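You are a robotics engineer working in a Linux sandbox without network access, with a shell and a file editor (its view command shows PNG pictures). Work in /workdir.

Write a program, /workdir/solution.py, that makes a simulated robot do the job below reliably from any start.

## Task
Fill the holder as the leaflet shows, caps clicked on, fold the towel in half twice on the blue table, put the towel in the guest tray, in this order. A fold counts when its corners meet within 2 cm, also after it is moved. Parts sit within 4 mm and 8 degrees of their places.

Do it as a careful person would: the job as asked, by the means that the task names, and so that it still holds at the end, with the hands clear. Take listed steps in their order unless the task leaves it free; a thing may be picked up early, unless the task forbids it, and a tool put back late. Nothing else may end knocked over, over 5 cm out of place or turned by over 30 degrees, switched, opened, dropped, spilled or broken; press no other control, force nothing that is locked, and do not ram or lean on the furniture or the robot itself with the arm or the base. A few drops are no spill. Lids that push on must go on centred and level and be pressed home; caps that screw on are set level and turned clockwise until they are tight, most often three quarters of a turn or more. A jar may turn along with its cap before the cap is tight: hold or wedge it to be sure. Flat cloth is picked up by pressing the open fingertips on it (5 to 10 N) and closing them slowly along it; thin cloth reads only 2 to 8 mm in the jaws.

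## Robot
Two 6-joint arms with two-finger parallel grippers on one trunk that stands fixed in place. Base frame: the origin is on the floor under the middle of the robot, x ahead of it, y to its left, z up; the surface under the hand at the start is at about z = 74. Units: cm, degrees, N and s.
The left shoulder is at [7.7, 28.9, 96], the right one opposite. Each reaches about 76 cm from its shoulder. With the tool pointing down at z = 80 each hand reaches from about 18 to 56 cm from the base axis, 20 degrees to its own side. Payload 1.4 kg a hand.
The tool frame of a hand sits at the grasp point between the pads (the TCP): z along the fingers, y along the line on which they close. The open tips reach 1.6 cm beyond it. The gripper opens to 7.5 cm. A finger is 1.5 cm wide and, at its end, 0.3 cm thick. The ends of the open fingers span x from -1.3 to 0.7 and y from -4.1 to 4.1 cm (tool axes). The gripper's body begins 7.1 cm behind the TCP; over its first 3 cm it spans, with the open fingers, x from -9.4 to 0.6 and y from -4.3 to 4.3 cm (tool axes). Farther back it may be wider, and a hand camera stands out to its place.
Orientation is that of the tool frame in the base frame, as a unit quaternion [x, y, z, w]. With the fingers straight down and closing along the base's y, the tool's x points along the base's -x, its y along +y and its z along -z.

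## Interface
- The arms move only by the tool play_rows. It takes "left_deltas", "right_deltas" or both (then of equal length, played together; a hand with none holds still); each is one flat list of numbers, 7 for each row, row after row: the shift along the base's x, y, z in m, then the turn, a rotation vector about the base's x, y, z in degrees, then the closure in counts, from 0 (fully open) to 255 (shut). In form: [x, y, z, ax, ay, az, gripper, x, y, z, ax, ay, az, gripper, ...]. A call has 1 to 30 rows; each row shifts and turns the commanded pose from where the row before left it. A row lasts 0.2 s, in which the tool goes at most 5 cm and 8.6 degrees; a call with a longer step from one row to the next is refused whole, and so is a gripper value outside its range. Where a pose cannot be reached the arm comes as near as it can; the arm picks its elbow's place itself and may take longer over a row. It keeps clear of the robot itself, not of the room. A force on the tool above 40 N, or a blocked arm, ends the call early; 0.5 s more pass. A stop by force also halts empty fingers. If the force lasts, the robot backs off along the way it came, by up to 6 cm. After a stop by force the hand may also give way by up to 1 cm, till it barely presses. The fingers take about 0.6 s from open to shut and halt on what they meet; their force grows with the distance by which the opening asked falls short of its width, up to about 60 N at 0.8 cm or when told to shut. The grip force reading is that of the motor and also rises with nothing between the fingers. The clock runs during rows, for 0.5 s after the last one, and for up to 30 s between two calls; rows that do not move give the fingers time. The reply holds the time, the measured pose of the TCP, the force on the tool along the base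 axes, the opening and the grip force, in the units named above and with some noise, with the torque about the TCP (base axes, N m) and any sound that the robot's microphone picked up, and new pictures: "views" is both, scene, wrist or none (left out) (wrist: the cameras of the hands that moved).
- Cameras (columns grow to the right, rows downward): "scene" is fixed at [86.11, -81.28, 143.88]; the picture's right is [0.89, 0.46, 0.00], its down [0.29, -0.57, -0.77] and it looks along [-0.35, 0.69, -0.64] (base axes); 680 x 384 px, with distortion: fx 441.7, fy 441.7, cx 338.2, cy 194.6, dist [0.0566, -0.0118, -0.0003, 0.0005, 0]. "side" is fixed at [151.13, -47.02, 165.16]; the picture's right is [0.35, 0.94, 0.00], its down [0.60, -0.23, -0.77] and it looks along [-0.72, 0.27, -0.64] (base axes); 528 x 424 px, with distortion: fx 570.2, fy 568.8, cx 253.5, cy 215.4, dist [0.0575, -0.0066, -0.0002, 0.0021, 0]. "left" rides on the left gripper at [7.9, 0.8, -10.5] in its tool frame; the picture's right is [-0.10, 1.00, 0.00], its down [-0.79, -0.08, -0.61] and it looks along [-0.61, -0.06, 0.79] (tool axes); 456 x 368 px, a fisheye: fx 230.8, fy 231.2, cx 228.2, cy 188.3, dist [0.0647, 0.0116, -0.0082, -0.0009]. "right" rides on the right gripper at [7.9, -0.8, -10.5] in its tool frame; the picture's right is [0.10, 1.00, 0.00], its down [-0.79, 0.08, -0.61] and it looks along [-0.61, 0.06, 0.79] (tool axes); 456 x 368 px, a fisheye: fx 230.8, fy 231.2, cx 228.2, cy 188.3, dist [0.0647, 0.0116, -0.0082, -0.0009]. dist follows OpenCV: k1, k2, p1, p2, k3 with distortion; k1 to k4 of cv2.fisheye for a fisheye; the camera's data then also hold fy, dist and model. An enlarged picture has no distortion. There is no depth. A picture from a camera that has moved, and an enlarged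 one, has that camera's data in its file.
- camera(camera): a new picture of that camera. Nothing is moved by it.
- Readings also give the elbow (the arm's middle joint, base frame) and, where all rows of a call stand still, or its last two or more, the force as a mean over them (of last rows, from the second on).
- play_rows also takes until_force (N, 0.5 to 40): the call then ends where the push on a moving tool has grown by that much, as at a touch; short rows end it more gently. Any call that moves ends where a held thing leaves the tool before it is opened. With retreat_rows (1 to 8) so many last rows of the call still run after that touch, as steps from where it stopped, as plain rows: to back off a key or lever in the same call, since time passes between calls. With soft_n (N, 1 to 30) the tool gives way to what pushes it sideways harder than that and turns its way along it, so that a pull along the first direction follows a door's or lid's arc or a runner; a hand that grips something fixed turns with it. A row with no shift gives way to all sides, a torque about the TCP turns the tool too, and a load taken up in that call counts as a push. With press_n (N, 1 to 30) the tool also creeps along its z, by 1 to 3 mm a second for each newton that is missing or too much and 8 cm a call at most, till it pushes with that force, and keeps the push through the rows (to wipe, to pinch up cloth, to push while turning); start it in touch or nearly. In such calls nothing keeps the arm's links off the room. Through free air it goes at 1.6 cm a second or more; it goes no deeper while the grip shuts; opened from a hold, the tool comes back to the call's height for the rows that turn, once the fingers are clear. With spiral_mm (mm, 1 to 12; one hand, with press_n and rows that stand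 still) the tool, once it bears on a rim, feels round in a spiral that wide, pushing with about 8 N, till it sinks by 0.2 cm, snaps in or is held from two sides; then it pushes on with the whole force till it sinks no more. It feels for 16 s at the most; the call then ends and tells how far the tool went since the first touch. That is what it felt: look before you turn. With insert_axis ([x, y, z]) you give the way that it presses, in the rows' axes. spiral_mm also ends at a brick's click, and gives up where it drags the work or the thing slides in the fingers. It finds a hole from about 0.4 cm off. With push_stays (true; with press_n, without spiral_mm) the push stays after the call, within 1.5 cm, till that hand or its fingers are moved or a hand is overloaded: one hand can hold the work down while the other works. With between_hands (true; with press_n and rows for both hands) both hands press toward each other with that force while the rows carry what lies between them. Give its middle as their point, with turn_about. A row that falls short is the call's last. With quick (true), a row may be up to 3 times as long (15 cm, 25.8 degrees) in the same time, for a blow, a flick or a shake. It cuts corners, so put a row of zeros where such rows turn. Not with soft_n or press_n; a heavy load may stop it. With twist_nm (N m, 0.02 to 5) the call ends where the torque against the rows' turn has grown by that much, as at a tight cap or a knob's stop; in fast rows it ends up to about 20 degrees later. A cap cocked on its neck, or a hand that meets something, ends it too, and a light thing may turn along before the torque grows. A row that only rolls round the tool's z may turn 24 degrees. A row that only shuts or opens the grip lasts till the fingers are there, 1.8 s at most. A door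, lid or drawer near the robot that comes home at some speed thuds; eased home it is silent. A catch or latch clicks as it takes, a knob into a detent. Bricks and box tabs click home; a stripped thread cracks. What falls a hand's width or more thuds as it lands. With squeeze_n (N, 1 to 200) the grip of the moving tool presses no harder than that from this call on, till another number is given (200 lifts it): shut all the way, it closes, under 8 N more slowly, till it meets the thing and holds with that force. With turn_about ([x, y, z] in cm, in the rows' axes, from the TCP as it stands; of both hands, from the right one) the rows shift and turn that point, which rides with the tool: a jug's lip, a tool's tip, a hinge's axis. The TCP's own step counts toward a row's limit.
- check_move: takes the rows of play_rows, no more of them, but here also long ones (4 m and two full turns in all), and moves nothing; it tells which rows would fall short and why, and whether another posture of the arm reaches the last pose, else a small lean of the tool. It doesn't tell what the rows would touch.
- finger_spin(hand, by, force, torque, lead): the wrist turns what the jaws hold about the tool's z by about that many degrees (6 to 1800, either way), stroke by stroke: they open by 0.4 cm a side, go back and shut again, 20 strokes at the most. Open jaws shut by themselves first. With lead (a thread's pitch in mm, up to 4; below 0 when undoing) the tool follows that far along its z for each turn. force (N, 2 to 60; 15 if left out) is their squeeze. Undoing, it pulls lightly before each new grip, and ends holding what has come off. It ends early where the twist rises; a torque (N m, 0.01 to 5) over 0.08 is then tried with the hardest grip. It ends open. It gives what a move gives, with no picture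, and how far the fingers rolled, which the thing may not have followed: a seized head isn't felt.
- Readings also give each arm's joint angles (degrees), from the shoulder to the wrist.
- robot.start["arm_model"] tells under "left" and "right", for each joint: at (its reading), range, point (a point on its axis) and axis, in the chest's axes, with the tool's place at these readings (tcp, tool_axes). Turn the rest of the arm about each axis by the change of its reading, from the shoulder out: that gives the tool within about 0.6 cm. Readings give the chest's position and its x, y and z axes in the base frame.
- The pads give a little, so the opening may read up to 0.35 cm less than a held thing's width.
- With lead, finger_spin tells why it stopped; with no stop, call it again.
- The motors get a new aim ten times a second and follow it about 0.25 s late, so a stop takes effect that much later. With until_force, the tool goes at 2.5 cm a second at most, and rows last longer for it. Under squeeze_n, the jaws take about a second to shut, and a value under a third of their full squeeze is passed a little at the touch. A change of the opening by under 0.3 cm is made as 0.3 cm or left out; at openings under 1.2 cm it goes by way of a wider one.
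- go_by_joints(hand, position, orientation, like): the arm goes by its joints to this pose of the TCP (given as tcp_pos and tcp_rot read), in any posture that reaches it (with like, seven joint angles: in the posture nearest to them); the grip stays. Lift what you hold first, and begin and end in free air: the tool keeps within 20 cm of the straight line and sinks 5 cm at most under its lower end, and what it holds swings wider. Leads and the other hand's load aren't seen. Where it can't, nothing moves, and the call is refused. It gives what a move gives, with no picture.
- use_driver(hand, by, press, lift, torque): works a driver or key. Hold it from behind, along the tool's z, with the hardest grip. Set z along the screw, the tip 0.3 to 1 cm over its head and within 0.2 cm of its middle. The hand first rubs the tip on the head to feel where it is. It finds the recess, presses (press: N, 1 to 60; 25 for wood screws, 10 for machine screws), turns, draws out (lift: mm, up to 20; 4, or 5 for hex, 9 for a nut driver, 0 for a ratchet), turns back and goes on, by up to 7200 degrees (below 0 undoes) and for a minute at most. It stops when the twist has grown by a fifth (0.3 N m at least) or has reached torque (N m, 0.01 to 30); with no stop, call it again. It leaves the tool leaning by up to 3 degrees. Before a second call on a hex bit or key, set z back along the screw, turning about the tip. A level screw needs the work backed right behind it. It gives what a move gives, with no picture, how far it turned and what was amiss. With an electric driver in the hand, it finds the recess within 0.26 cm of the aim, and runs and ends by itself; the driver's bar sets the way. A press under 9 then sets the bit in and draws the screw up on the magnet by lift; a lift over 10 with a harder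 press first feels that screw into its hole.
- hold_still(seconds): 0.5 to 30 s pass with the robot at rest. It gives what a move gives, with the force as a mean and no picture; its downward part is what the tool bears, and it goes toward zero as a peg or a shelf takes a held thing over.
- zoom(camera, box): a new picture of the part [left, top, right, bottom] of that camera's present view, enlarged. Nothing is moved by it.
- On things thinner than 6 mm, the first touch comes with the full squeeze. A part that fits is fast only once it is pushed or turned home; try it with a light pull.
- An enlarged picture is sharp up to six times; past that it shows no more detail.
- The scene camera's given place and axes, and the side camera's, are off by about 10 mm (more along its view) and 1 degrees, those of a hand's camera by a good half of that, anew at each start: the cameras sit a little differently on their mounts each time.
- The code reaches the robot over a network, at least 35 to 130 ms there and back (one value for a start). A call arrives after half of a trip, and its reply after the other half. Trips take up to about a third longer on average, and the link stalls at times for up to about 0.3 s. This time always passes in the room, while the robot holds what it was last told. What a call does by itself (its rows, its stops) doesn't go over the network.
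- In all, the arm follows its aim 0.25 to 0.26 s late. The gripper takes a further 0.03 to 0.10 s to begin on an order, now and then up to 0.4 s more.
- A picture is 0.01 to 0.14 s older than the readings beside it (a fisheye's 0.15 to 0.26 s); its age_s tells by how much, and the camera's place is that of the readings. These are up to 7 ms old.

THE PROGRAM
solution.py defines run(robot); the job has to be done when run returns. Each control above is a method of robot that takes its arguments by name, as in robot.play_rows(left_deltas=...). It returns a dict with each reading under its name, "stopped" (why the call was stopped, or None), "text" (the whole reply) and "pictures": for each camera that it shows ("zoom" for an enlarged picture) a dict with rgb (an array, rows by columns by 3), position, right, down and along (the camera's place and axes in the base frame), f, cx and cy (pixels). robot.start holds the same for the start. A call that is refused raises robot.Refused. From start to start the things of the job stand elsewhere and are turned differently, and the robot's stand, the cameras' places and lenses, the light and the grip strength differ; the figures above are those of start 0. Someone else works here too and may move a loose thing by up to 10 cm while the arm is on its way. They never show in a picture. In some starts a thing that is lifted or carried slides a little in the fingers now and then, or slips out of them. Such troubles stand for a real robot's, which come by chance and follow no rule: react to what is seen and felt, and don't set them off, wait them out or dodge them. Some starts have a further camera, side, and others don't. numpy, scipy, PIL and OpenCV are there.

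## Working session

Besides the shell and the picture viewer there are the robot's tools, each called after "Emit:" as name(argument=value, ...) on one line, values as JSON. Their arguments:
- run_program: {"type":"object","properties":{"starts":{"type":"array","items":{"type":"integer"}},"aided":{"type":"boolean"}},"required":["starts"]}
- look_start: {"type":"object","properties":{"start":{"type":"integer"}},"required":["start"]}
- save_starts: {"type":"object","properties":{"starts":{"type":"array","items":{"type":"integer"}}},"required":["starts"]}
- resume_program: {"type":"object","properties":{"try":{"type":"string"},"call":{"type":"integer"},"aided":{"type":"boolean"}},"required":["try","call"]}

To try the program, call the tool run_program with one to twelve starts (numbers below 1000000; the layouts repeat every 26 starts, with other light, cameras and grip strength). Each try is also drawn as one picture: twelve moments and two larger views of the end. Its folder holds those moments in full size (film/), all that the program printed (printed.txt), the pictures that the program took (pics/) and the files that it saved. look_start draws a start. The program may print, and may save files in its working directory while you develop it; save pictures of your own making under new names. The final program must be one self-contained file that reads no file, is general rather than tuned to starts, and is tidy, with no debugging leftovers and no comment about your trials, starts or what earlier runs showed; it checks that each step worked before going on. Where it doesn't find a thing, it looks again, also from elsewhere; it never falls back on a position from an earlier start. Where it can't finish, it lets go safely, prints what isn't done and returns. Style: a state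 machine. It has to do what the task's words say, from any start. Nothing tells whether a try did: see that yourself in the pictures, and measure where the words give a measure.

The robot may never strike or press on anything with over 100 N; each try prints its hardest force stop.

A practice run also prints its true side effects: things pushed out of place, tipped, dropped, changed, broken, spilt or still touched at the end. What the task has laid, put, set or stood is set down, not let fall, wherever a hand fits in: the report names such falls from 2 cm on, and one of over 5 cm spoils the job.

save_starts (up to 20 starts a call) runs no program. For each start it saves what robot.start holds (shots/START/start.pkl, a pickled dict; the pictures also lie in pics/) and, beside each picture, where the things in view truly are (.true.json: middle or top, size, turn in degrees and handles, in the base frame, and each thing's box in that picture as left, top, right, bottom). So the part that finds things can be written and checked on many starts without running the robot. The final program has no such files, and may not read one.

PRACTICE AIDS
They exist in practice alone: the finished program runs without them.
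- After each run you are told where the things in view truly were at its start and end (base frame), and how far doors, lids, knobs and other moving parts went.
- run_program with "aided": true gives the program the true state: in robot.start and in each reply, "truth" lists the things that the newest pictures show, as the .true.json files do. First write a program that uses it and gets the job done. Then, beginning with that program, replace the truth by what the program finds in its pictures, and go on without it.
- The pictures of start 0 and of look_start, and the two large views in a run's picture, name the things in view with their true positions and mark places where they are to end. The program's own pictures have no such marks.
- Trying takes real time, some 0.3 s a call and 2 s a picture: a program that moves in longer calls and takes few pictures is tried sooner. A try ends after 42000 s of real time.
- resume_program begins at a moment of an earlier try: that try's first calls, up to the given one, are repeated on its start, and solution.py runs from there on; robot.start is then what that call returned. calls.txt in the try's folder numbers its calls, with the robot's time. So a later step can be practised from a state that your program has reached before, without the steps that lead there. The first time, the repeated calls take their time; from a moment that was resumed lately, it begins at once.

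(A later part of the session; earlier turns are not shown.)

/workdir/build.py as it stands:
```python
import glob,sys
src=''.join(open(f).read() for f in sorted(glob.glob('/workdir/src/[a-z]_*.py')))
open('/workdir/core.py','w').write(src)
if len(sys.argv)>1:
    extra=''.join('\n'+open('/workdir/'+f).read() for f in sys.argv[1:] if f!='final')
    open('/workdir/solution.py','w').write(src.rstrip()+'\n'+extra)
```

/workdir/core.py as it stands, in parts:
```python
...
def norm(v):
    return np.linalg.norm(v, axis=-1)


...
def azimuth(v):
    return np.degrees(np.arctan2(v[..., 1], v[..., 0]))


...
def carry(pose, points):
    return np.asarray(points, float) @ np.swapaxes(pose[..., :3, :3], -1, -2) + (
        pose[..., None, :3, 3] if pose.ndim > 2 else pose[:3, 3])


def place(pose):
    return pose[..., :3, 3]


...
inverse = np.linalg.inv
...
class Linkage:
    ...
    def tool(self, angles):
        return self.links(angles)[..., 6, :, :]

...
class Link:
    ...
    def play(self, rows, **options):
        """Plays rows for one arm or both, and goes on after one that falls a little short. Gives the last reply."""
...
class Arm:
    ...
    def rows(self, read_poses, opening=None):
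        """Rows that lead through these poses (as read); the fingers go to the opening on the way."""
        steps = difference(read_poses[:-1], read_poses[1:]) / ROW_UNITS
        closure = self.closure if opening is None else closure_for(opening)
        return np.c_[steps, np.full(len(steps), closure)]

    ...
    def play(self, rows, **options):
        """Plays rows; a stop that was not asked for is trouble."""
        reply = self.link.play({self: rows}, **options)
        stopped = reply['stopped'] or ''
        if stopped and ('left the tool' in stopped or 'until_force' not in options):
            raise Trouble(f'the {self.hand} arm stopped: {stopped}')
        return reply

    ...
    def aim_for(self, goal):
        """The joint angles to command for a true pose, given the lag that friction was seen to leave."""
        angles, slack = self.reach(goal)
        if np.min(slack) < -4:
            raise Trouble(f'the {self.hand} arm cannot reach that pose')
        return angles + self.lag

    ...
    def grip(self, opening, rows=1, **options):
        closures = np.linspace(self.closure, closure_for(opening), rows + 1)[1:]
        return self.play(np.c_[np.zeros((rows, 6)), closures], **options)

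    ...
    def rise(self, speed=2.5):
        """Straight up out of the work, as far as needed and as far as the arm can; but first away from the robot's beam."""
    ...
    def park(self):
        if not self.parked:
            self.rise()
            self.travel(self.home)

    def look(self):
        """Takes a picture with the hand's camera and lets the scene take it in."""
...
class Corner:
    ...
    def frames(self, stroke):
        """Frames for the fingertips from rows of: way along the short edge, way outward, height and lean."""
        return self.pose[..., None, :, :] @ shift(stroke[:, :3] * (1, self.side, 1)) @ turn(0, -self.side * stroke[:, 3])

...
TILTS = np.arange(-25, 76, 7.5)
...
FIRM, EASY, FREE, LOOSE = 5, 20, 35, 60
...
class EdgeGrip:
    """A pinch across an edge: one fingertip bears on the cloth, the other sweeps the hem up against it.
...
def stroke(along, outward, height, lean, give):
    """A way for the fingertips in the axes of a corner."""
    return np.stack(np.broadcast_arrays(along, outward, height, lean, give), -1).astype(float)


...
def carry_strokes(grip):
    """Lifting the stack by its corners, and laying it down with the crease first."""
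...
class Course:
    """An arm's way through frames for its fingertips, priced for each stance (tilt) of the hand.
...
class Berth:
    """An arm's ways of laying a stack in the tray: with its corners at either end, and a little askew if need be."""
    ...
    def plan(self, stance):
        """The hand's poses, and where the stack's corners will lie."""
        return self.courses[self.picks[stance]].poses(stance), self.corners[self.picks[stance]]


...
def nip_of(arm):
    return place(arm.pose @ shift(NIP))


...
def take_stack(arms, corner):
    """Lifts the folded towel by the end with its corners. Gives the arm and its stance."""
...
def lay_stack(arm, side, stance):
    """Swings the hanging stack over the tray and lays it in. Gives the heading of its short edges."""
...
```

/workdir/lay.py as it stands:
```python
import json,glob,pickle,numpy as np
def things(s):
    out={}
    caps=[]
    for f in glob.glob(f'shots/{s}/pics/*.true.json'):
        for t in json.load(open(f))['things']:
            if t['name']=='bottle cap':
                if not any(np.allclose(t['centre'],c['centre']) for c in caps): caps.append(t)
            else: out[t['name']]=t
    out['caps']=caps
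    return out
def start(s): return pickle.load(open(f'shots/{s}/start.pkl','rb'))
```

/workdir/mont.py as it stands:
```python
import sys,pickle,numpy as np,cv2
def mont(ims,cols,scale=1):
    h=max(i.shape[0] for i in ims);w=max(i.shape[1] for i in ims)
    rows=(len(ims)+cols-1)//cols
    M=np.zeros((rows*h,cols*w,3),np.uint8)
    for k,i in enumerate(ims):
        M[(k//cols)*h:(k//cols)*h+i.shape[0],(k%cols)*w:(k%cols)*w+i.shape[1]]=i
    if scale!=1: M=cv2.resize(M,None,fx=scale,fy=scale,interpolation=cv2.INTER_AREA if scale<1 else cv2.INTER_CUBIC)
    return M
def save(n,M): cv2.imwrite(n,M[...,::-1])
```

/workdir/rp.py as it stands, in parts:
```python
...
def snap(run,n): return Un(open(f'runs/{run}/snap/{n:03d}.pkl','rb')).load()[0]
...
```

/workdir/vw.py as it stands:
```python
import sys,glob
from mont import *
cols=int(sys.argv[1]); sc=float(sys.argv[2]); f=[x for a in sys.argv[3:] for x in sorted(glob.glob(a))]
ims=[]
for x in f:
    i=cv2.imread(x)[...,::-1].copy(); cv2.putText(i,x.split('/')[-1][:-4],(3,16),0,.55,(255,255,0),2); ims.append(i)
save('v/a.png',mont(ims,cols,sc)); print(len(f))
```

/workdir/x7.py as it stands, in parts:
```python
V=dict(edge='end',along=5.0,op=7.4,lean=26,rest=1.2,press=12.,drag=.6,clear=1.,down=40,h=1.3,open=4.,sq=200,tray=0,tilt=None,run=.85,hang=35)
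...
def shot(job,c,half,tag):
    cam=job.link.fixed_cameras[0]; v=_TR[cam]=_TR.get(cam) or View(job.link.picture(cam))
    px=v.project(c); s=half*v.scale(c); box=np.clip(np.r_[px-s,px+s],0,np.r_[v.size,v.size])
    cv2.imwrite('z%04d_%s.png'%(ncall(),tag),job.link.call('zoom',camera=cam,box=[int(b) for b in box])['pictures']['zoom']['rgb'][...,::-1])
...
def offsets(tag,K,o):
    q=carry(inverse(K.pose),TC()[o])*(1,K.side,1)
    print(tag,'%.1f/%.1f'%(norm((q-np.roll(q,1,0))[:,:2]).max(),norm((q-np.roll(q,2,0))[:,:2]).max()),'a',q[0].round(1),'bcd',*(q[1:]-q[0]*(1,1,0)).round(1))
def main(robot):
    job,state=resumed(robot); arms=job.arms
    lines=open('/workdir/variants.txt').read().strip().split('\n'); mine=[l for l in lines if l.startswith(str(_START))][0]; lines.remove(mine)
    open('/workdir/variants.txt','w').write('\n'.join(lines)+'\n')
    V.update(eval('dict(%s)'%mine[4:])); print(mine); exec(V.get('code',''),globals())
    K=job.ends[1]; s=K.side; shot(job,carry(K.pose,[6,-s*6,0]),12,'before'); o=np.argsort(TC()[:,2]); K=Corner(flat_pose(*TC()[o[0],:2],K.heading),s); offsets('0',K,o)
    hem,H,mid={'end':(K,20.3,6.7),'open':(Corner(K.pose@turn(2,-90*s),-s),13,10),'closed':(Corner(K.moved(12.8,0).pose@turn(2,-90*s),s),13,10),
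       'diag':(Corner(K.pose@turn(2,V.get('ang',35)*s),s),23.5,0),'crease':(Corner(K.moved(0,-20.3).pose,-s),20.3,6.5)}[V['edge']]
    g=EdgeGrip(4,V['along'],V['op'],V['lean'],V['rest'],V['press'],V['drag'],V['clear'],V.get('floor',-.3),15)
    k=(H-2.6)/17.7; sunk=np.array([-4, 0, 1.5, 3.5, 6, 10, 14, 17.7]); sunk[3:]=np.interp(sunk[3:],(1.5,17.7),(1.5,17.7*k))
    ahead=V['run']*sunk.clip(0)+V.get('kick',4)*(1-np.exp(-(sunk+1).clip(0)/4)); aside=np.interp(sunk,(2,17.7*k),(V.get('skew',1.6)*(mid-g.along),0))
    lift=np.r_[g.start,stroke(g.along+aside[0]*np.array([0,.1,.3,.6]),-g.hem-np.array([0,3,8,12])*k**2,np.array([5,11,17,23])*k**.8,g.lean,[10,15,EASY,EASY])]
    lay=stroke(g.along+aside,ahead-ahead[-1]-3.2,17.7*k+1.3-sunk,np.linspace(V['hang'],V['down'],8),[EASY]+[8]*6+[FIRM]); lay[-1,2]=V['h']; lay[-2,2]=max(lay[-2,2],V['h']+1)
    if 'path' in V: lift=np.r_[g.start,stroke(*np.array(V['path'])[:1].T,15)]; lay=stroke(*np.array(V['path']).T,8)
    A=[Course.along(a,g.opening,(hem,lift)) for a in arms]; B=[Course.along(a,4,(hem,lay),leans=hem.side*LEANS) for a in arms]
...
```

```bash
cd /workdir && python - <<'E'
s=open('x7.py').read()
head=s[:s.index("    hem,H,mid=")]
body='''    global STACK_GRIP,LIFT_STACK,LAY_STACK,release,take_hold
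    STACK_GRIP=EdgeGrip(4,V['along'],V['op'],V['lean'],V['rest'],V['press'],V['drag'],V['clear'],V.get('floor',-.3),15)
    LIFT_STACK,LAY_STACK=carry_strokes(STACK_GRIP); exec(V.get('post',''),globals())
    th,rl,G=take_hold,release,{}
    def take_hold(p):
        th(p); print(p.arm.hand,'gap',p.arm.gap,'nip',(carry(inverse(K.pose),nip_of(p.arm))*(1,s,1)).round(1)); offsets('p',K,o)
    def release(arms,op):
        arm=arms[0]; C=G['C']=_sys._getframe(1).f_locals['corner']; P=_sys._getframe(1).f_locals['poses']
        shot(job,place(job.scene.tray),15,'laid'); offsets('l',C,o)
        if 'rel' in V:
            at=lambda r:C.frames(LAY_STACK[-1:]+(*r[:4],0))[0]@inverse(C.frames(LAY_STACK[-1:])[0])@P[-1]
            R=np.r_[[[0,0,0,0,0]],V['rel']]; R=np.concatenate([np.linspace(a,b,6)[1:] for a,b in zip(R[:-1],R[1:])])
            r=arm.link.play({arm:arm.rows(np.concatenate([[arm.command],arm.linkage.tool(arm.aim_for(np.array([at(r) for r in R])))]),R[:,4])})
            if r['stopped']: print(r['stopped'][:70])
            arm.rise(1.5)
        else: rl(arms,V['open'])
        shot(job,place(job.scene.tray),15,'free'); offsets('F',C,o)
    arm,st=take_stack(arms,job.ends[1]); print('tilt',TILTS[st]); lay_stack(arm,s,st)
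    arm.look(); arm.park()
'''
open('x8.py','w').write(head+body)
E
python build.py dev.py x8.py && cat > variants.txt <<'E'
258 along=5
258 along=3
258 along=7.5
258 along=5,op=6.2
E
```

```text
(no output)
```

Emit:
resume_program(try="093_start258", call=446, aided=true)

```text
start 258: the program ran to its end; ended at 779 s after 4 calls; force stops 0; side effects: none; picture: runs/105_start258/film.png
truly, at the start (base frame, cm): mini shampoo bottle middle [36.0, 27.1, 77.6], turned -161.0 degrees; mini hair oil bottle middle [55.2, 32.0, 77.6], turned 50.0 degrees; mini body wash bottle middle [47.2, 36.0, 77.6], turned -162.0 degrees; mini lotion bottle middle [24.9, 16.7, 77.6], turned 35.0 degrees; talc shaker middle [39.7, 17.7, 77.3], turned 35.0 degrees; bottle cap middle [28.6, 31.1, 74.8], turned 89.0 degrees; bottle cap middle [39.4, 36.9, 74.8], turned 35.0 degrees; bottle cap middle [33.8, 20.6, 74.8], turned -89.0 degrees; towel middle [34.3, 1.2, 76.4], its own corners [[33.6, 10.9, 74.3], [30.6, -2.7, 74.3], [28.6, -3.2, 76.9], [39.6, 12.1, 74.8]], 23% lying open; blue table top [49.0, -2.0, 74.0], turned -90.0 degrees; tray top [35.8, -34.6, 74.5], turned -117.0 degrees; bottle holder middle [47.5, -2.0, 75.2], turned -90.0 degrees; guest tray middle [35.8, -34.6, 75.4], turned -117.0 degrees
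truly, at the end (base frame, cm): mini shampoo bottle middle [47.4, 9.3, 78.4], turned 118.0 degrees; mini hair oil bottle middle [47.5, 3.7, 78.4], turned -14.0 degrees; mini body wash bottle middle [47.4, -1.9, 78.4], turned 121.0 degrees; mini lotion bottle middle [47.5, -7.7, 78.4], turned 23.0 degrees; talc shaker middle [47.6, -13.1, 78.1], turned 78.0 degrees; bottle cap middle [47.5, 3.7, 81.9], turned 159.0 degrees; bottle cap middle [47.4, -1.9, 81.9], turned -14.0 degrees; bottle cap middle [47.4, 9.3, 81.9], turned 151.0 degrees; bottle cap middle [47.5, -7.7, 81.9], turned -113.0 degrees; towel middle [31.7, -0.2, 75.1], its own corners [[25.4, -8.3, 76.2], [25.4, -9.9, 74.3], [25.3, -9.7, 75.2], [25.5, -10.0, 75.9]], 27% lying open; blue table top [49.0, -2.0, 74.0], turned -90.0 degrees; tray top [35.8, -34.6, 74.5], turned -117.0 degrees; bottle holder middle [47.5, -2.0, 75.2], turned -90.0 degrees; guest tray middle [35.8, -34.6, 75.4], turned -117.0 degrees; leaflet middle [70.6, -12.7, 87.3], turned -86.0 degrees
258 along=5
0 1.7/1.4 a [0.  0.  0.3] bcd [-0.1 -0.2  1.2] [0.1 0.1 1.9] [-0.  -1.6  2.2]
KeyError: '<run_path>'
```

```bash
cd /workdir && echo "def keep(*a): pass" >> x8.py && python build.py dev.py x8.py && cat > variants.txt <<'E'
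258 along=5
258 along=3
258 along=7.5
258 along=5,op=6.2
E
```

```text
(no output)
```

Emit:
resume_program(try="093_start258", call=446, aided=true)

```text
start 258: the program ran to its end; ended at 817 s after 20 calls; force stops 0; side effects: none; picture: runs/106_start258/film.png
truly, at the start (base frame, cm): mini shampoo bottle middle [36.0, 27.1, 77.6], turned -161.0 degrees; mini hair oil bottle middle [55.2, 32.0, 77.6], turned 50.0 degrees; mini body wash bottle middle [47.2, 36.0, 77.6], turned -162.0 degrees; mini lotion bottle middle [24.9, 16.7, 77.6], turned 35.0 degrees; talc shaker middle [39.7, 17.7, 77.3], turned 35.0 degrees; bottle cap middle [28.6, 31.1, 74.8], turned 89.0 degrees; bottle cap middle [39.4, 36.9, 74.8], turned 35.0 degrees; bottle cap middle [33.8, 20.6, 74.8], turned -89.0 degrees; towel middle [34.3, 1.2, 76.4], its own corners [[33.6, 10.9, 74.3], [30.6, -2.7, 74.3], [28.6, -3.2, 76.9], [39.6, 12.1, 74.8]], 23% lying open; blue table top [49.0, -2.0, 74.0], turned -90.0 degrees; tray top [35.8, -34.6, 74.5], turned -117.0 degrees; bottle holder middle [47.5, -2.0, 75.2], turned -90.0 degrees; guest tray middle [35.8, -34.6, 75.4], turned -117.0 degrees
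truly, at the end (base frame, cm): mini shampoo bottle middle [47.4, 9.3, 78.4], turned 118.0 degrees; mini hair oil bottle middle [47.5, 3.7, 78.4], turned -14.0 degrees; mini body wash bottle middle [47.4, -1.9, 78.4], turned 121.0 degrees; mini lotion bottle middle [47.5, -7.7, 78.4], turned 23.0 degrees; talc shaker middle [47.6, -13.1, 78.1], turned 78.0 degrees; bottle cap middle [47.5, 3.7, 81.9], turned 159.0 degrees; bottle cap middle [47.4, -1.9, 81.9], turned -14.0 degrees; bottle cap middle [47.4, 9.3, 81.9], turned 151.0 degrees; bottle cap middle [47.5, -7.7, 81.9], turned -113.0 degrees; towel middle [35.3, -34.1, 76.0], its own corners [[31.7, -24.6, 77.5], [29.8, -25.9, 74.8], [30.9, -24.1, 76.1], [30.2, -23.9, 76.8]], 25% lying open; blue table top [49.0, -2.0, 74.0], turned -90.0 degrees; tray top [35.8, -34.6, 74.5], turned -117.0 degrees; guest tray middle [35.8, -34.6, 75.4], turned -117.0 degrees
258 along=5
0 1.7/1.4 a [0.  0.  0.3] bcd [-0.1 -0.2  1.2] [0.1 0.1 1.9] [-0.  -1.6  2.2]
right gap 1.41 nip [ 4.2 -1.4  0.2]
p 1.9/1.4 a [2.1 1.6 0.2] bcd [-0.6  0.   0.6] [-0.7  0.5  1.1] [-1.7 -0.9  3.6]
tilt -2.5
l 3.4/2.4 a [ 0.7 -1.7  1.3] bcd [-0.8 -0.9  3.2] [-0.6 -0.5  3.8] [-0.6 -3.3  6.8]
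F 2.3/1.9 a [ 1.3 -0.4  0.8] bcd [-2.1 -0.1  2.1] [-1.9  0.5  2.8] [-2.  -1.1  3.5]
```

Emit:
resume_program(try="093_start258", call=446, aided=true)

```text
start 258: the program ran to its end; ended at 817 s after 20 calls; force stops 0; side effects: none; picture: runs/107_start258/film.png
truly, at the start (base frame, cm): mini shampoo bottle middle [36.0, 27.1, 77.6], turned -161.0 degrees; mini hair oil bottle middle [55.2, 32.0, 77.6], turned 50.0 degrees; mini body wash bottle middle [47.2, 36.0, 77.6], turned -162.0 degrees; mini lotion bottle middle [24.9, 16.7, 77.6], turned 35.0 degrees; talc shaker middle [39.7, 17.7, 77.3], turned 35.0 degrees; bottle cap middle [28.6, 31.1, 74.8], turned 89.0 degrees; bottle cap middle [39.4, 36.9, 74.8], turned 35.0 degrees; bottle cap middle [33.8, 20.6, 74.8], turned -89.0 degrees; towel middle [34.3, 1.2, 76.4], its own corners [[33.6, 10.9, 74.3], [30.6, -2.7, 74.3], [28.6, -3.2, 76.9], [39.6, 12.1, 74.8]], 23% lying open; blue table top [49.0, -2.0, 74.0], turned -90.0 degrees; tray top [35.8, -34.6, 74.5], turned -117.0 degrees; bottle holder middle [47.5, -2.0, 75.2], turned -90.0 degrees; guest tray middle [35.8, -34.6, 75.4], turned -117.0 degrees
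truly, at the end (base frame, cm): mini shampoo bottle middle [47.4, 9.3, 78.4], turned 118.0 degrees; mini hair oil bottle middle [47.5, 3.7, 78.4], turned -14.0 degrees; mini body wash bottle middle [47.4, -1.9, 78.4], turned 121.0 degrees; mini lotion bottle middle [47.5, -7.7, 78.4], turned 23.0 degrees; talc shaker middle [47.6, -13.1, 78.1], turned 78.0 degrees; bottle cap middle [47.5, 3.7, 81.9], turned 159.0 degrees; bottle cap middle [47.4, -1.9, 81.9], turned -14.0 degrees; bottle cap middle [47.4, 9.3, 81.9], turned 151.0 degrees; bottle cap middle [47.5, -7.7, 81.9], turned -113.0 degrees; towel middle [36.4, -34.3, 75.6], its own corners [[31.9, -24.5, 76.6], [31.9, -24.6, 74.8], [31.0, -24.1, 75.2], [30.5, -23.9, 75.8]], 27% lying open; blue table top [49.0, -2.0, 74.0], turned -90.0 degrees; tray top [35.8, -34.6, 74.5], turned -117.0 degrees; guest tray middle [35.8, -34.6, 75.4], turned -117.0 degrees
258 along=3
0 1.7/1.4 a [0.  0.  0.3] bcd [-0.1 -0.2  1.2] [0.1 0.1 1.9] [-0.  -1.6  2.2]
right gap 1.26 nip [ 2.3 -0.9  0.2]
p 1.3/1.7 a [ 0.5 -0.5  0.3] bcd [0.1 0.7 1. ] [0.5 1.6 1.4] [0.  1.3 4.2]
tilt -10.0
l 1.0/1.0 a [-0.3 -3.9  1.6] bcd [-0.2  0.5  2.9] [0.1 1.  3.6] [ 0.2 -0.   6.2]
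F 1.5/1.6 a [-0.8 -1.7  0.8] bcd [-0.   1.   1.2] [0.  1.6 1.8] [-0.1  0.   2.6]
```

Emit:
resume_program(try="093_start258", call=446, aided=true)

```text
start 258: the program ran to its end; ended at 813 s after 20 calls; force stops 0; side effects: none; picture: runs/108_start258/film.png
truly, at the start (base frame, cm): mini shampoo bottle middle [36.0, 27.1, 77.6], turned -161.0 degrees; mini hair oil bottle middle [55.2, 32.0, 77.6], turned 50.0 degrees; mini body wash bottle middle [47.2, 36.0, 77.6], turned -162.0 degrees; mini lotion bottle middle [24.9, 16.7, 77.6], turned 35.0 degrees; talc shaker middle [39.7, 17.7, 77.3], turned 35.0 degrees; bottle cap middle [28.6, 31.1, 74.8], turned 89.0 degrees; bottle cap middle [39.4, 36.9, 74.8], turned 35.0 degrees; bottle cap middle [33.8, 20.6, 74.8], turned -89.0 degrees; towel middle [34.3, 1.2, 76.4], its own corners [[33.6, 10.9, 74.3], [30.6, -2.7, 74.3], [28.6, -3.2, 76.9], [39.6, 12.1, 74.8]], 23% lying open; blue table top [49.0, -2.0, 74.0], turned -90.0 degrees; tray top [35.8, -34.6, 74.5], turned -117.0 degrees; bottle holder middle [47.5, -2.0, 75.2], turned -90.0 degrees; guest tray middle [35.8, -34.6, 75.4], turned -117.0 degrees
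truly, at the end (base frame, cm): mini shampoo bottle middle [47.4, 9.3, 78.4], turned 118.0 degrees; mini hair oil bottle middle [47.5, 3.7, 78.4], turned -14.0 degrees; mini body wash bottle middle [47.4, -1.9, 78.4], turned 121.0 degrees; mini lotion bottle middle [47.5, -7.7, 78.4], turned 23.0 degrees; talc shaker middle [47.6, -13.1, 78.1], turned 78.0 degrees; bottle cap middle [47.5, 3.7, 81.9], turned 159.0 degrees; bottle cap middle [47.4, -1.9, 81.9], turned -14.0 degrees; bottle cap middle [47.4, 9.3, 81.9], turned 151.0 degrees; bottle cap middle [47.5, -7.7, 81.9], turned -113.0 degrees; towel middle [35.9, -33.8, 75.8], its own corners [[31.5, -24.9, 76.5], [29.0, -24.8, 74.8], [29.2, -24.4, 75.5], [29.9, -24.3, 76.2]], 26% lying open; blue table top [49.0, -2.0, 74.0], turned -90.0 degrees; tray top [35.8, -34.6, 74.5], turned -117.0 degrees; guest tray middle [35.8, -34.6, 75.4], turned -117.0 degrees
258 along=7.5
0 1.7/1.4 a [0.  0.  0.3] bcd [-0.1 -0.2  1.2] [0.1 0.1 1.9] [-0.  -1.6  2.2]
right gap 1.32 nip [ 6.1 -0.9  0.1]
p 1.7/1.5 a [1.6 2.9 0.3] bcd [-0.2  0.   0.8] [-0.3  0.3  1.4] [-1.1 -1.2  3. ]
tilt 5.0
l 3.7/3.0 a [2.1 0.2 0.8] bcd [-0.9 -0.3  3. ] [-1.2 -0.5  3.9] [-2.3 -3.   4.5]
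F 2.5/2.4 a [0.7 0.8 0.8] bcd [-0.4  0.   1.5] [-0.9 -0.6  2.2] [-1.1 -2.3  2.5]
```

Emit:
resume_program(try="093_start258", call=446, aided=true)

```text
start 258: the program ran to its end; ended at 812 s after 20 calls; force stops 0; side effects: none; picture: runs/109_start258/film.png
truly, at the start (base frame, cm): mini shampoo bottle middle [36.0, 27.1, 77.6], turned -161.0 degrees; mini hair oil bottle middle [55.2, 32.0, 77.6], turned 50.0 degrees; mini body wash bottle middle [47.2, 36.0, 77.6], turned -162.0 degrees; mini lotion bottle middle [24.9, 16.7, 77.6], turned 35.0 degrees; talc shaker middle [39.7, 17.7, 77.3], turned 35.0 degrees; bottle cap middle [28.6, 31.1, 74.8], turned 89.0 degrees; bottle cap middle [39.4, 36.9, 74.8], turned 35.0 degrees; bottle cap middle [33.8, 20.6, 74.8], turned -89.0 degrees; towel middle [34.3, 1.2, 76.4], its own corners [[33.6, 10.9, 74.3], [30.6, -2.7, 74.3], [28.6, -3.2, 76.9], [39.6, 12.1, 74.8]], 23% lying open; blue table top [49.0, -2.0, 74.0], turned -90.0 degrees; tray top [35.8, -34.6, 74.5], turned -117.0 degrees; bottle holder middle [47.5, -2.0, 75.2], turned -90.0 degrees; guest tray middle [35.8, -34.6, 75.4], turned -117.0 degrees
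truly, at the end (base frame, cm): mini shampoo bottle middle [47.4, 9.3, 78.4], turned 118.0 degrees; mini hair oil bottle middle [47.5, 3.7, 78.4], turned -14.0 degrees; mini body wash bottle middle [47.4, -1.9, 78.4], turned 121.0 degrees; mini lotion bottle middle [47.5, -7.7, 78.4], turned 23.0 degrees; talc shaker middle [47.6, -13.1, 78.1], turned 78.0 degrees; bottle cap middle [47.5, 3.7, 81.9], turned 159.0 degrees; bottle cap middle [47.4, -1.9, 81.9], turned -14.0 degrees; bottle cap middle [47.4, 9.3, 81.9], turned 151.0 degrees; bottle cap middle [47.5, -7.7, 81.9], turned -113.0 degrees; towel middle [36.8, -34.8, 75.6], its own corners [[32.8, -25.3, 76.5], [31.7, -24.8, 74.8], [31.3, -24.7, 75.6], [31.0, -24.8, 76.3]], 26% lying open; blue table top [49.0, -2.0, 74.0], turned -90.0 degrees; tray top [35.8, -34.6, 74.5], turned -117.0 degrees; guest tray middle [35.8, -34.6, 75.4], turned -117.0 degrees
258 along=5,op=6.2
0 1.7/1.4 a [0.  0.  0.3] bcd [-0.1 -0.2  1.2] [0.1 0.1 1.9] [-0.  -1.6  2.2]
right gap 1.2 nip [ 4.  -0.5  0.1]
p 1.6/1.0 a [1.6 2.2 0.3] bcd [-0.7 -0.2  1.6] [-0.9  0.2  2.8] [-1.  -1.2  2.7]
tilt -2.5
l 2.0/1.4 a [ 0.8 -2.2  2. ] bcd [-0.4 -0.5  4.2] [-0.  -0.1  5.4] [-0.9 -1.8  4.7]
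F 1.9/1.6 a [-0.5 -1.6  0.8] bcd [0.1 0.4 1.6] [0.3 0.6 2.3] [-0.1 -1.2  2.5]
```

```bash
cd /workdir && python vw.py 4 .55 'runs/10[6-9]*/z*laid*' 'runs/10[6-9]*/z*free*'
```

```text
8
```

View /workdir/v/a.png

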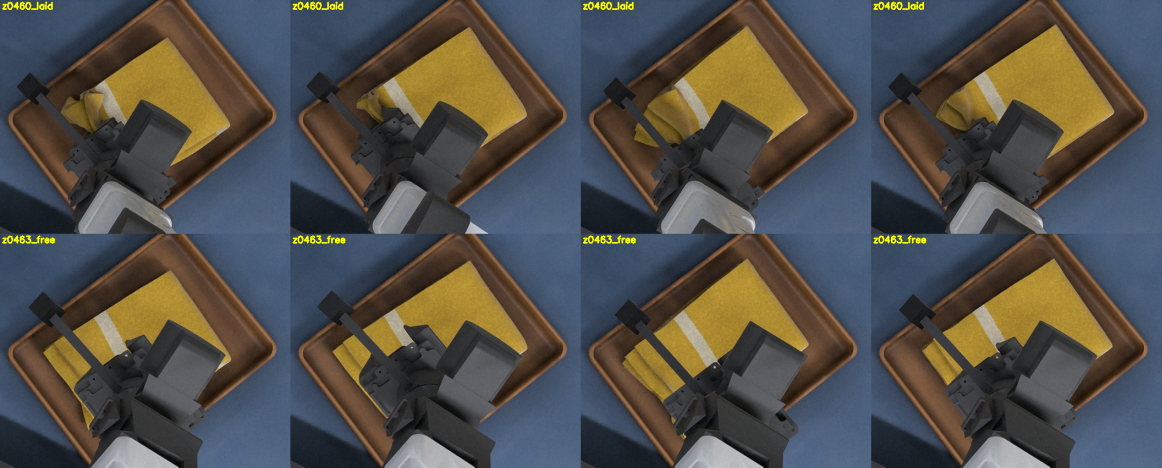

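```bash
cd /workdir && cat mj.py mjall; cat > q36.py <<'E'
from rp import *
import core
job=snap('093_start267',496); K=job.ends[1]
print('tray',place(job.scene.tray),azimuth(job.scene.tray[:3,0]),'corner',K.point,K.heading,K.side,'site',place(job.fold_site[0]),azimuth(job.fold_site[0][:3,0]),job.fold_site[1])
print(TILTS)
for arm in job.arms:
    print(arm.hand,'lift',Course.along(arm,7.4,(K,LIFT_STACK)).costs.round(1))
    for r in range(6): print('   row',r,Course.along(arm,7.4,(K,LIFT_STACK[[r]])).costs.round(1))
    b=Berth(arm,K.side); print('  berth',b.costs.round(1))
    if np.isfinite(b.costs.min()):
        p,c=b.plan(b.costs.argmin()); print(c.point,c.heading,place(p))
E
python q36.py
```

```text
from rp import *
import time
def mockjob(s):
    class F:
        class Refused(Exception): pass
        start=lay.start(s)
    job=Job(F()); sc=job.scene; T=lay.things(s); t=T['blue table']; W=flat_pose(*t['top'][:2],t['yaw'])
    sc.table=W@shift([0,-35.5,0]); sc.holder_mark=sc.calibration.add_landmark(*carry(W,[0,-1.5,0])[:2],t['yaw'])
    sc.tray=flat_pose(*T['tray']['top'][:2],T['tray']['yaw']); sc.leaflet=W@shift([0,5,0])
    for k in BOTTLES: th=sc.add(k,sc.hole(k),5); th.seated=th.capped=True
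    return job,W
if __name__=='__main__':
  for s in map(int,sys.argv[1:]):
    job,W=mockjob(s); arms=job.arms; t0=time.time(); f=lambda F:(place(F)[:2].round(0),'un',carry(inverse(W),place(F))[:2].round(1),round(wrap(azimuth(F[:3,0])-azimuth(W[:3,1]))))
    try: S,d=spreading_site(arms); print(s,"spread",*f(S)[1:],d,end=" ")
    except Trouble as e: print(s,e,end=' | ')
    try:
        F,sd=folding_site(arms); t1=time.time(); cs=Corner.pair(F); c1=[cheapest(hem_course(a,g,(c,FIRST_FOLD)) for g in (1,-1)) for a,c in zip(arms,cs)]; c0=[cheapest(hem_course(a,g,(p,PEEL),(c,FIRST_FOLD)) for g in (1,-1)) for a,p,c in zip(arms,Corner.pair(S),cs)]; print([round(c.cost,1) for c in c0],feasible(c0),end=' '); fl,en=cs[::sd]
        print('fold',*f(F),sd,[(round(c.cost,1),c.facing) for c in c1],'flip',[round(Course.along(a,5,(fl,SECOND_FOLD)).cost,1) for a in arms],end=' ')
        for a in arms:
            B=Berth(a,-sd); c=Course.along(a,7,(en,LIFT_STACK)).costs+B.costs; k=c.argmin()
            if c[k]<99: co=B.plan(k)[1]; H=carry(co.pose,HANGING_STACK*(1,co.side,1)); m=inverse(job.scene.tray)@co.moved(7.2,-LONG/4).pose; print(a.hand[0],round(c[k],1),TILTS[k],'berth',place(m)[:2].round(1),round(azimuth(m[:3,0])),'room %.1f'%body_gap(H).min(),end=' ')
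        print('%.0fs'%(t1-t0))
    except Trouble as e: print(e,[(a.hand[0],sd,round(Berth(a,sd).costs.min(),1)) for a in arms for sd in(1,-1)])
#!/bin/bash
cd /workdir; python build.py; (python mj.py 0 2 4 6 8 10 12 14 16 18 20 22 24 > /tmp/a.txt & python mj.py 1 3 5 7 9 11 13 15 17 19 21 23 25 > /tmp/b.txt; wait); sort -n /tmp/a.txt /tmp/b.txt
tray [ 75.8  -10.48  74.  ] -35.0 corner [46.37  1.95 74.  ] 28.5892219534759 -1 site [38.28 17.03 74.  ] 29.173483697927452 1
[-25.  -17.5 -10.   -2.5   5.   12.5  20.   27.5  35.   42.5  50.   57.5  65.   72.5]
left lift [65.  48.5 34.4 22.9 13.9  7.5  3.8  2.4  2.   2.2  3.4  6.8 12.3 20.1]
   row 0 [12.   9.4  7.2  5.4  3.9  2.9  2.4  2.   1.9  1.9  2.1  2.3  2.5  2.6]
   row 1 [146.8 108.6  76.2  49.7  29.   14.4   5.8   3.    2.1   2.6   5.8  14.7  29.5  50.2]
   row 2 [40.1 30.4 22.2 15.4 10.1  6.4  4.4  2.8  2.3  2.   2.1  2.4  3.3  5.3]
   row 3 [18.7 14.3 10.5  7.4  4.9  3.3  2.5  2.   1.8  1.9  2.1  2.3  2.5  2.6]
   row 4 [11.6  9.   6.8  5.   3.5  2.5  2.1  1.7  1.7  1.9  2.1  2.3  2.5  2.6]
   row 5 [13.9 11.   8.4  6.2  4.4  3.   2.3  1.9  1.9  1.9  2.1  2.3  2.5  2.6]
  berth [inf inf inf inf inf inf inf inf inf inf inf inf inf inf]
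right lift [50.4 36.1 24.3 15.   8.1  4.   2.9  2.3  2.   2.7  4.   7.3 12.9 20.7]
   row 0 [10.4  8.2  6.2  4.4  2.9  2.   1.6  1.6  1.7  1.9  2.1  2.3  2.5  2.7]
   row 1 [108.2  75.9  49.3  28.7  13.9   5.    2.3   1.5   1.9   4.2   7.3  16.2  31.1  51.7]
   row 2 [29.6 21.4 14.6  9.3  5.5  3.2  2.1  1.6  1.7  1.9  2.1  2.6  3.5  5.9]
   row 3 [18.3 13.9 10.1  7.   4.5  2.8  2.1  1.8  1.7  1.9  2.1  2.3  2.5  2.6]
   row 4 [14.1 11.2  8.6  6.4  4.6  3.2  2.5  2.2  1.9  1.9  2.1  2.3  2.5  2.6]
   row 5 [18.  14.7 11.8  9.2  7.   5.3  4.2  3.3  2.5  2.2  2.2  2.3  2.5  2.6]
  berth [inf inf inf inf inf inf inf inf inf inf inf inf inf inf]
```

View /workdir/runs/093_start267/film.png

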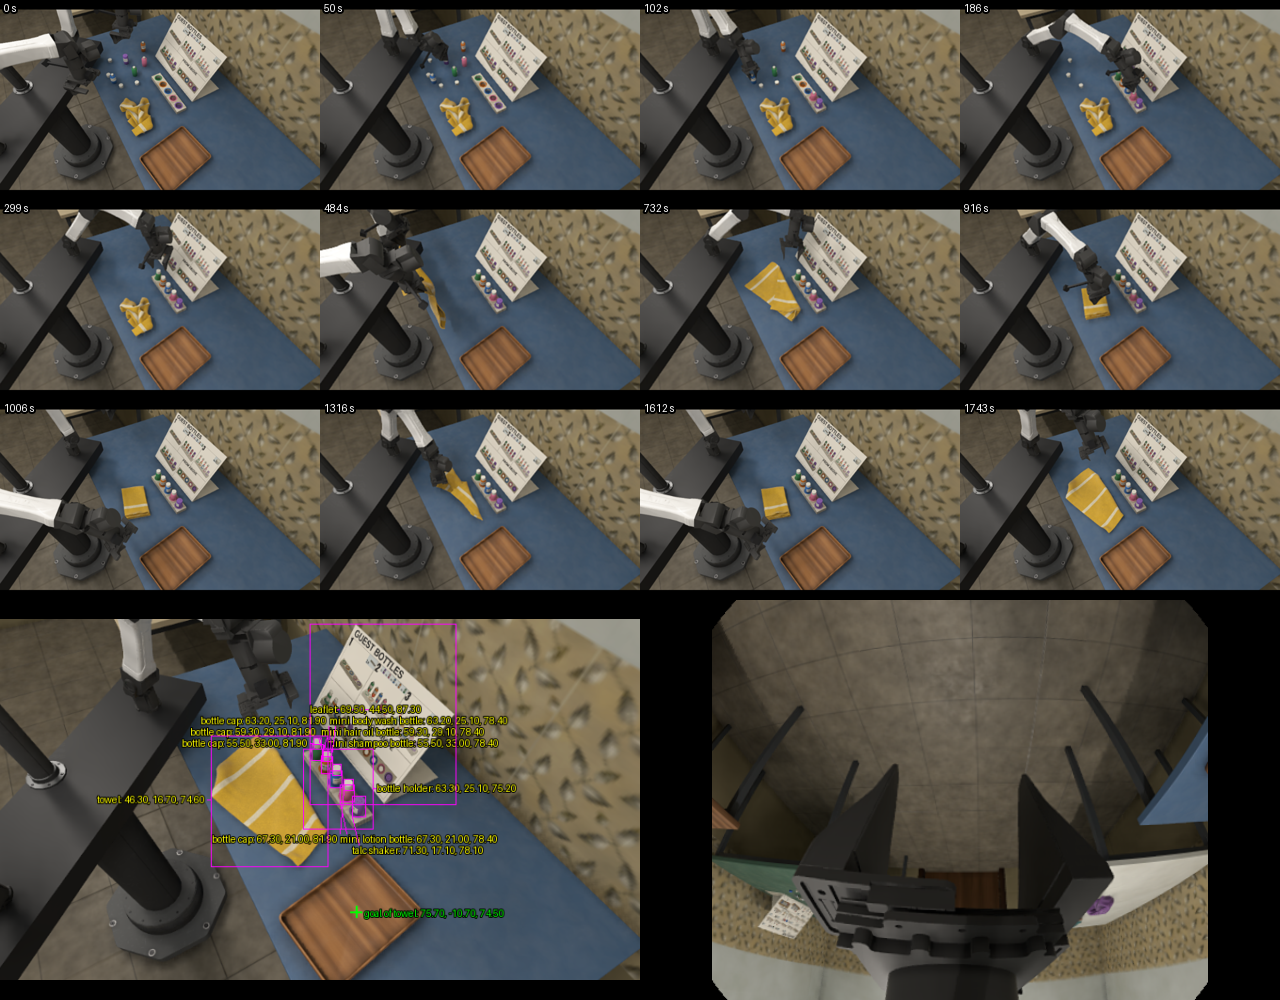

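```bash
cd /workdir && sed -n 1,199p src/a_geometry.py | grep -v '^$' | sed -n 60,175p; sed -n 1,75p src/g_towel.py
```

```text
    moved[:3, 3] = pose[:3, 3] + step[:3]
    return moved
def between(a, b, shares):
    step = difference(a, b)
    return np.array([stepped(a, step * share) for share in shares])
def raised(pose, height):
    return shift(np.multiply.outer(height, UP)) @ pose
def carry(pose, points):
    return np.asarray(points, float) @ np.swapaxes(pose[..., :3, :3], -1, -2) + (
        pose[..., None, :3, 3] if pose.ndim > 2 else pose[:3, 3])
def place(pose):
    return pose[..., :3, 3]
def flat_pose(x, y, yaw, z=TABLE_Z):
    return shift([x, y, z]) @ turn(2, yaw)
def grid(*axes):
    return np.stack(np.meshgrid(*axes, indexing='ij'), -1).reshape(-1, len(axes)).astype(float)
inverse = np.linalg.inv
FINGERS_DOWN = np.diag([-1.0, 1.0, -1.0, 1.0])
def tool_pose(point, heading, tilt=0.0, roll=0.0):
    """Fingers down, then tilted so that they point toward the heading."""
    return shift(point) @ turn(2, heading) @ turn(1, -np.asarray(tilt)) @ turn(2, roll) @ FINGERS_DOWN
class Linkage:
    """Kinematics of one arm: yaw, three pitches, a sideways swing and a roll."""
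    AXES = (2, 1, 1, 1, 0, 2)
    OFFSETS = ((0, 0, 0), (2, 0, 0), (0, 0, 26.4), (24.5, 0, 6), (0, 0, -7.4), (0, 0, 0))
    TCP = np.array([4.4, 0, 16.63])
    # Mass (kg), the link that bears it and its place on that link.
    MASSES = ((1.2, 1, (0, 0, 13.2)), (0.9, 2, (12.2, 0, 3)), (0.45, 3, (0, 0, -3.7)),
              (0.4, 4, (0, 0, -3)), (0.55, 5, (-0.5, 0, -9)))
    STIFFNESS = np.radians([80, 80, 80, 10, 10, 10])
    def __init__(self, hand):
        self.side = 1 if hand == 'left' else -1
        self.base = np.array([6.0, 30.0 * self.side, 96.0])
        self.low = np.array([-160.5 - 12.5 * self.side, -88, -88, -178, -88, -118])
        self.high = np.array([160.5 - 12.5 * self.side, 118, 85, -2, 88, 118])
    def angles(self, reading):
        q, side = reading, self.side
        return np.array([-side * q[0], q[1], q[3] - 90, q[4] - 90, side * (q[5] - 90), side * q[6]])
    def links(self, angles):
        """Poses of the six links and of the tool."""
        pose, poses = shift(self.base), []
        for joint, (axis, offset) in enumerate(zip(self.AXES, self.OFFSETS)):
            pose = pose @ shift(offset) @ turn(axis, angles[..., joint])
            poses.append(pose)
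        return np.stack(poses + [pose @ FINGERS_DOWN @ shift(self.TCP)], -3)
    def tool(self, angles):
        return self.links(angles)[..., 6, :, :]
    def joint_axes(self, links):
        return np.stack([links[..., joint, :3, axis] for joint, axis in enumerate(self.AXES)], -2)
    def torques(self, angles):
        """What gravity asks of each joint, in N m."""
        links = self.links(angles)
        axes, total = self.joint_axes(links), np.zeros(angles.shape)
        for mass, link, point in self.MASSES:
            lever = place(links[..., link, :, :] @ shift(point))[..., None, :] - place(links)[..., :6, :]
            total += (np.cross(lever, -0.0981 * mass * UP) * axes).sum(-1) * (np.arange(6) <= link)
        return total
    def strain(self, angles, point, force):
        """How far the joints must be commanded past these angles to push on a point with this force."""
        links = self.links(angles)
        torques = (np.cross(point - place(links)[:6], force) * self.joint_axes(links)).sum(-1) / 100
        return torques / self.STIFFNESS
    def solve(self, pose):
        """Joint angles for tool poses, and how many cm farther the arm could stretch."""
        wrist = place(pose @ shift(-self.TCP)) - self.base
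        yaw = azimuth(wrist)
        m = turn(2, -yaw) @ pose @ FINGERS_DOWN
        swing = -np.arcsin(np.clip(m[..., 1, 2], -1, 1))
        pitch = np.arctan2(m[..., 0, 2], m[..., 2, 2])
        roll = np.arctan2(m[..., 1, 0], m[..., 1, 1])
        out = norm(wrist[..., :2]) - 2 + 7.4 * np.sin(pitch)
        high = wrist[..., 2] + 7.4 * np.cos(pitch)
        upper, fore = 26.4, np.hypot(24.5, 6)
        cosine = (out ** 2 + high ** 2 - upper ** 2 - fore ** 2) / (2 * upper * fore)
        bend = np.arccos(np.clip(cosine, -1, 1))
        shoulder = np.arctan2(out, high) - np.arctan2(fore * np.sin(bend), upper + fore * np.cos(bend))
        elbow = bend - np.pi / 2 + np.arctan2(6, 24.5)
        rest = np.degrees(np.stack([shoulder, elbow, pitch - shoulder - elbow, swing, roll], -1))
        return wrap(np.concatenate([np.asarray(yaw)[..., None], rest], -1)), upper + fore - np.hypot(out, high)
    def slack(self, angles):
        """Degrees left to the nearest joint limit."""
        return np.minimum(angles - self.low, self.high - angles).min(-1)
# ---------------------------------------------------------------------------------------------
# Seeing the towel
# ---------------------------------------------------------------------------------------------

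LONG, SHORT = 39.5, 26.0
DIAGONAL = np.hypot(LONG, SHORT)
FOLDED_DEPTH = 12.55
LAYER = 0.7
CELL = 0.25
# The least score of a corner that lies flat.
FLAT = 0.68
# How far from a corner the long edge is pinched.
INSET = 1.8
BANDS = np.array([0.15, 0.45, 0.9])


def disc(radius):
    return cv2.getStructuringElement(cv2.MORPH_ELLIPSE, (2 * round(radius / CELL) + 1,) * 2)


def corner_plan(side):
    """A square tip of cloth on the bare table, with a white stripe that runs beside its short edge."""
    def band(sign):
        return np.r_[grid(np.arange(1, 7.5), sign * BANDS), grid(-sign * BANDS, [-1, -2, -3, -4, -8.5, -9.5])]

    plan = [(np.array([[0.5, -0.5], [0.5, -1], [1, -0.5]]), {YELLOW: 0.1, TABLE: -0.1}),
            (band(-1), {YELLOW: 0.35, TABLE: -0.35}), (band(1), {YELLOW: -0.35, TABLE: 0.35}),
            (grid([0.9, 1.8, 2.7, 3.6], -np.linspace(4.4, 7.9, 8)), {WHITE: 0.6, OTHER: 0.6, TABLE: -0.3})]
    return [(points * (1, side), worth) for points, worth in plan]


class Corner:
    """A corner that lies flat. Its x runs along the short edge; side is 1 if the cloth lies right of that."""

    def __init__(self, pose, side, score=0.0):
        self.pose, self.side, self.score = pose, side, score
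        self.point, self.heading = place(pose), azimuth(pose[..., :3, 0])

    @classmethod
    def pair(cls, middle, length=LONG):
        """The left and the right end of an edge."""
        return [cls(middle @ shift([0, side * length / 2, 0]), side) for side in (1, -1)]

    def moved(self, along, outward):
        return Corner(self.pose @ shift([along, self.side * outward, 0]), self.side)

    def opposite(self):
        """Once the towel is folded: the corner at the other end of the short edge."""
        return Corner(self.pose @ shift([FOLDED_DEPTH, 0, 0]) @ turn(2, 180), -self.side, self.score)

    def points_to(self, point):
        """By how many degrees its long edge misses a point."""
        return abs(wrap(azimuth(point - self.point) - self.heading + 90 * self.side))

    def hem(self, facing):
        """Axes for a pinch across the short edge (0), or across the long one by a hand that faces left (1) or right (-1)."""
        return Corner(self.pose @ shift([0, -self.side * INSET, 0]) @ turn(2, 90 * facing), facing) if facing else self

    def frames(self, stroke):
        """Frames for the fingertips from rows of: way along the short edge, way outward, height and lean."""
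        return self.pose[..., None, :, :] @ shift(stroke[:, :3] * (1, self.side, 1)) @ turn(0, -self.side * stroke[:, 3])

    def fitted(self, views, layers=1, reach=2.5, swing=12):
        z, template = TABLE_Z + LAYER * (layers - 0.5), corner_plan(self.side)
        plan, _ = match_plan(views, z, template, self.point, reach, self.heading + np.arange(-swing, swing + 1, 4), 0.3)
        plan, score = match_plan(views, z, template, plan, 0.5, plan[2] + np.arange(-4, 5), 0.1)
        return Corner(flat_pose(*plan), self.side, score)


def edge_between(left, right):
    """The middle of the edge between two corners, with x square to it."""
    return flat_pose(*(left.point + right.point)[:2] / 2, azimuth(left.point - right.point) - 90)


class Tip:
```

```bash
cd /workdir && time ./mjall | sed -e 's/spread.*flip/ /' | cut -c1-170; python - <<'E'
import lay, numpy as np
for s in range(26):
    t=lay.things(s)['tray']; p=np.array(t['top'][:2])-(6,-30); print(s,round(np.linalg.norm(p)),round((t['yaw']+90-np.degrees(np.arctan2(p[1],p[0]))+90)%180-90),end=' | ')
E
```

```text
0   [inf, 1.4] r 6.6 35.0 berth [ 0.  -1.5] 0 room 57.0 13s
1   [1.2, inf] l 12.3 50.0 berth [-1.2 -1.5] 0 room 34.1 r 2.5 12.5 berth [0. 0.] 0 room 35.8 17s
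2   [1.1, inf] l 2.9 12.5 berth [0. 0.] 0 room 38.8 r 6.0 35.0 berth [ 0.  -1.5] 180 room 12.5 13s
3   [1.3, inf] r 2.9 12.5 berth [0. 0.] 0 room 38.7 15s
4   [1.2, inf] l 4.2 35.0 berth [0. 0.] 0 room 52.7 16s
5   [1.2, inf] r 2.5 12.5 berth [0. 0.] 0 room 40.9 13s
6   [1.2, inf] r 2.6 12.5 berth [ 0. -0.] 0 room 44.1 16s
7   [1.3, inf] r 18.1 35.0 berth [-2.4 -1.5] 8 room 55.0 16s
8   [1.8, inf] l 6.3 42.5 berth [-1.2  0. ] 0 room 8.0 r 17.8 -10.0 berth [0.  1.5] 156 room -1.0 18s
9   [1.3, inf] l 14.2 50.0 berth [-2.4  0. ] 0 room 38.8 r 2.6 12.5 berth [0. 0.] 0 room 39.7 17s
10   [1.2, inf] r 2.5 12.5 berth [-0. -0.] 0 room 40.9 16s
11   [inf, 1.7] r 6.7 35.0 berth [-0.  -1.5] 0 room 57.4 13s
12   [1.2, inf] r 3.4 12.5 berth [1.2 0. ] 0 room 48.8 13s
13   [1.2, inf] r 2.5 12.5 berth [0. 0.] 0 room 37.0 19s
14   [1.5, inf] r 6.3 35.0 berth [ 0.  -1.5] 0 room 58.5 14s
15   [inf, 1.6] r 5.4 35.0 berth [0. 0.] 0 room 56.2 13s
16   [inf, 1.3] r 8.3 35.0 berth [-1.2 -1.5] 0 room 60.7 12s
17   [inf, 1.6] r 5.4 35.0 berth [-0.  0.] 0 room 52.8 10s
18   [1.2, inf] l 6.5 12.5 berth [-0.  -1.5] 0 room 25.0 r 3.4 5.0 berth [0. 0.] 180 room 4.1 12s
19   [1.2, inf] l 10.1 42.5 berth [-1.2 -1.5] 0 room 31.0 r 2.6 12.5 berth [0. 0.] 0 room 32.4 14s
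20   [1.2, inf] r 2.6 12.5 berth [0. 0.] 0 room 48.9 18s
21   [1.2, inf] r 2.5 12.5 berth [0. 0.] 0 room 37.4 16s
22   [1.2, inf] r 2.8 5.0 berth [-0.  0.] 0 room 37.7 11s
23   [1.2, inf] r 3.0 5.0 berth [-0.  0.] 0 room 45.7 18s
24   [1.2, inf] r 3.4 -2.5 berth [0. 0.] 0 room 25.5 11s
25   [1.1, inf] r 3.2 5.0 berth [-0.  0.] 0 room 32.8 15s
0 69 60 | 1 38 18 | 2 44 -29 | 3 44 -13 | 4 71 6 | 5 44 3 | 6 48 11 | 7 72 39 | 8 18 -62 | 9 43 24 | 10 46 35 | 11 69 46 | 12 50 8 | 13 40 28 | 14 68 43 | 15 67 47 | 16 71 45 | 17 67 68 | 18 31 -31 | 19 33 4 | 20 52 0 | 21 40 19 | 22 38 -1 | 23 49 -16 | 24 30 -18 | 25 38 -17 | 
real	3m41.306s
user	6m50.337s
sys	0m17.809s
```

```bash
cd /workdir && cat >> x8.py <<'E'
def carry_strokes(grip):
    aside = V.get('skew',1.6) * (6.7 - grip.along)
    lift = stroke(grip.along + aside * np.array([0, 0.1, 0.3, 0.6]), -grip.hem - np.array([0, 3, 8, 12]), [5, 11, 18, 25],
                  grip.lean, [10, 15, EASY, EASY])
    left = np.array([1, 0.955, 0.85, 0.715, 0.57, 0.36, 0.17, 0])
    lay = stroke(grip.along + aside * np.minimum(1.15 * left, 1), -V.get('end',2) - V.get('runup',20) * left, [25.5, 21.5, 19.5, 17, 14, 9.5, 5.2, 1.3],
                 np.linspace(V['hang'], V['down'], 8), [EASY] + [8] * 6 + [FIRM])
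    return np.r_[grip.start, lift], lay
E
python build.py dev.py x8.py && cat > variants.txt <<'E'
258 along=3.2
258 along=3.2,op=6.5
258 along=3.2,op=6.5,runup=15.5,hang=70,down=45
258 along=3.2,op=6.5,runup=12,hang=70,down=45
E
```

```text
(no output)
```

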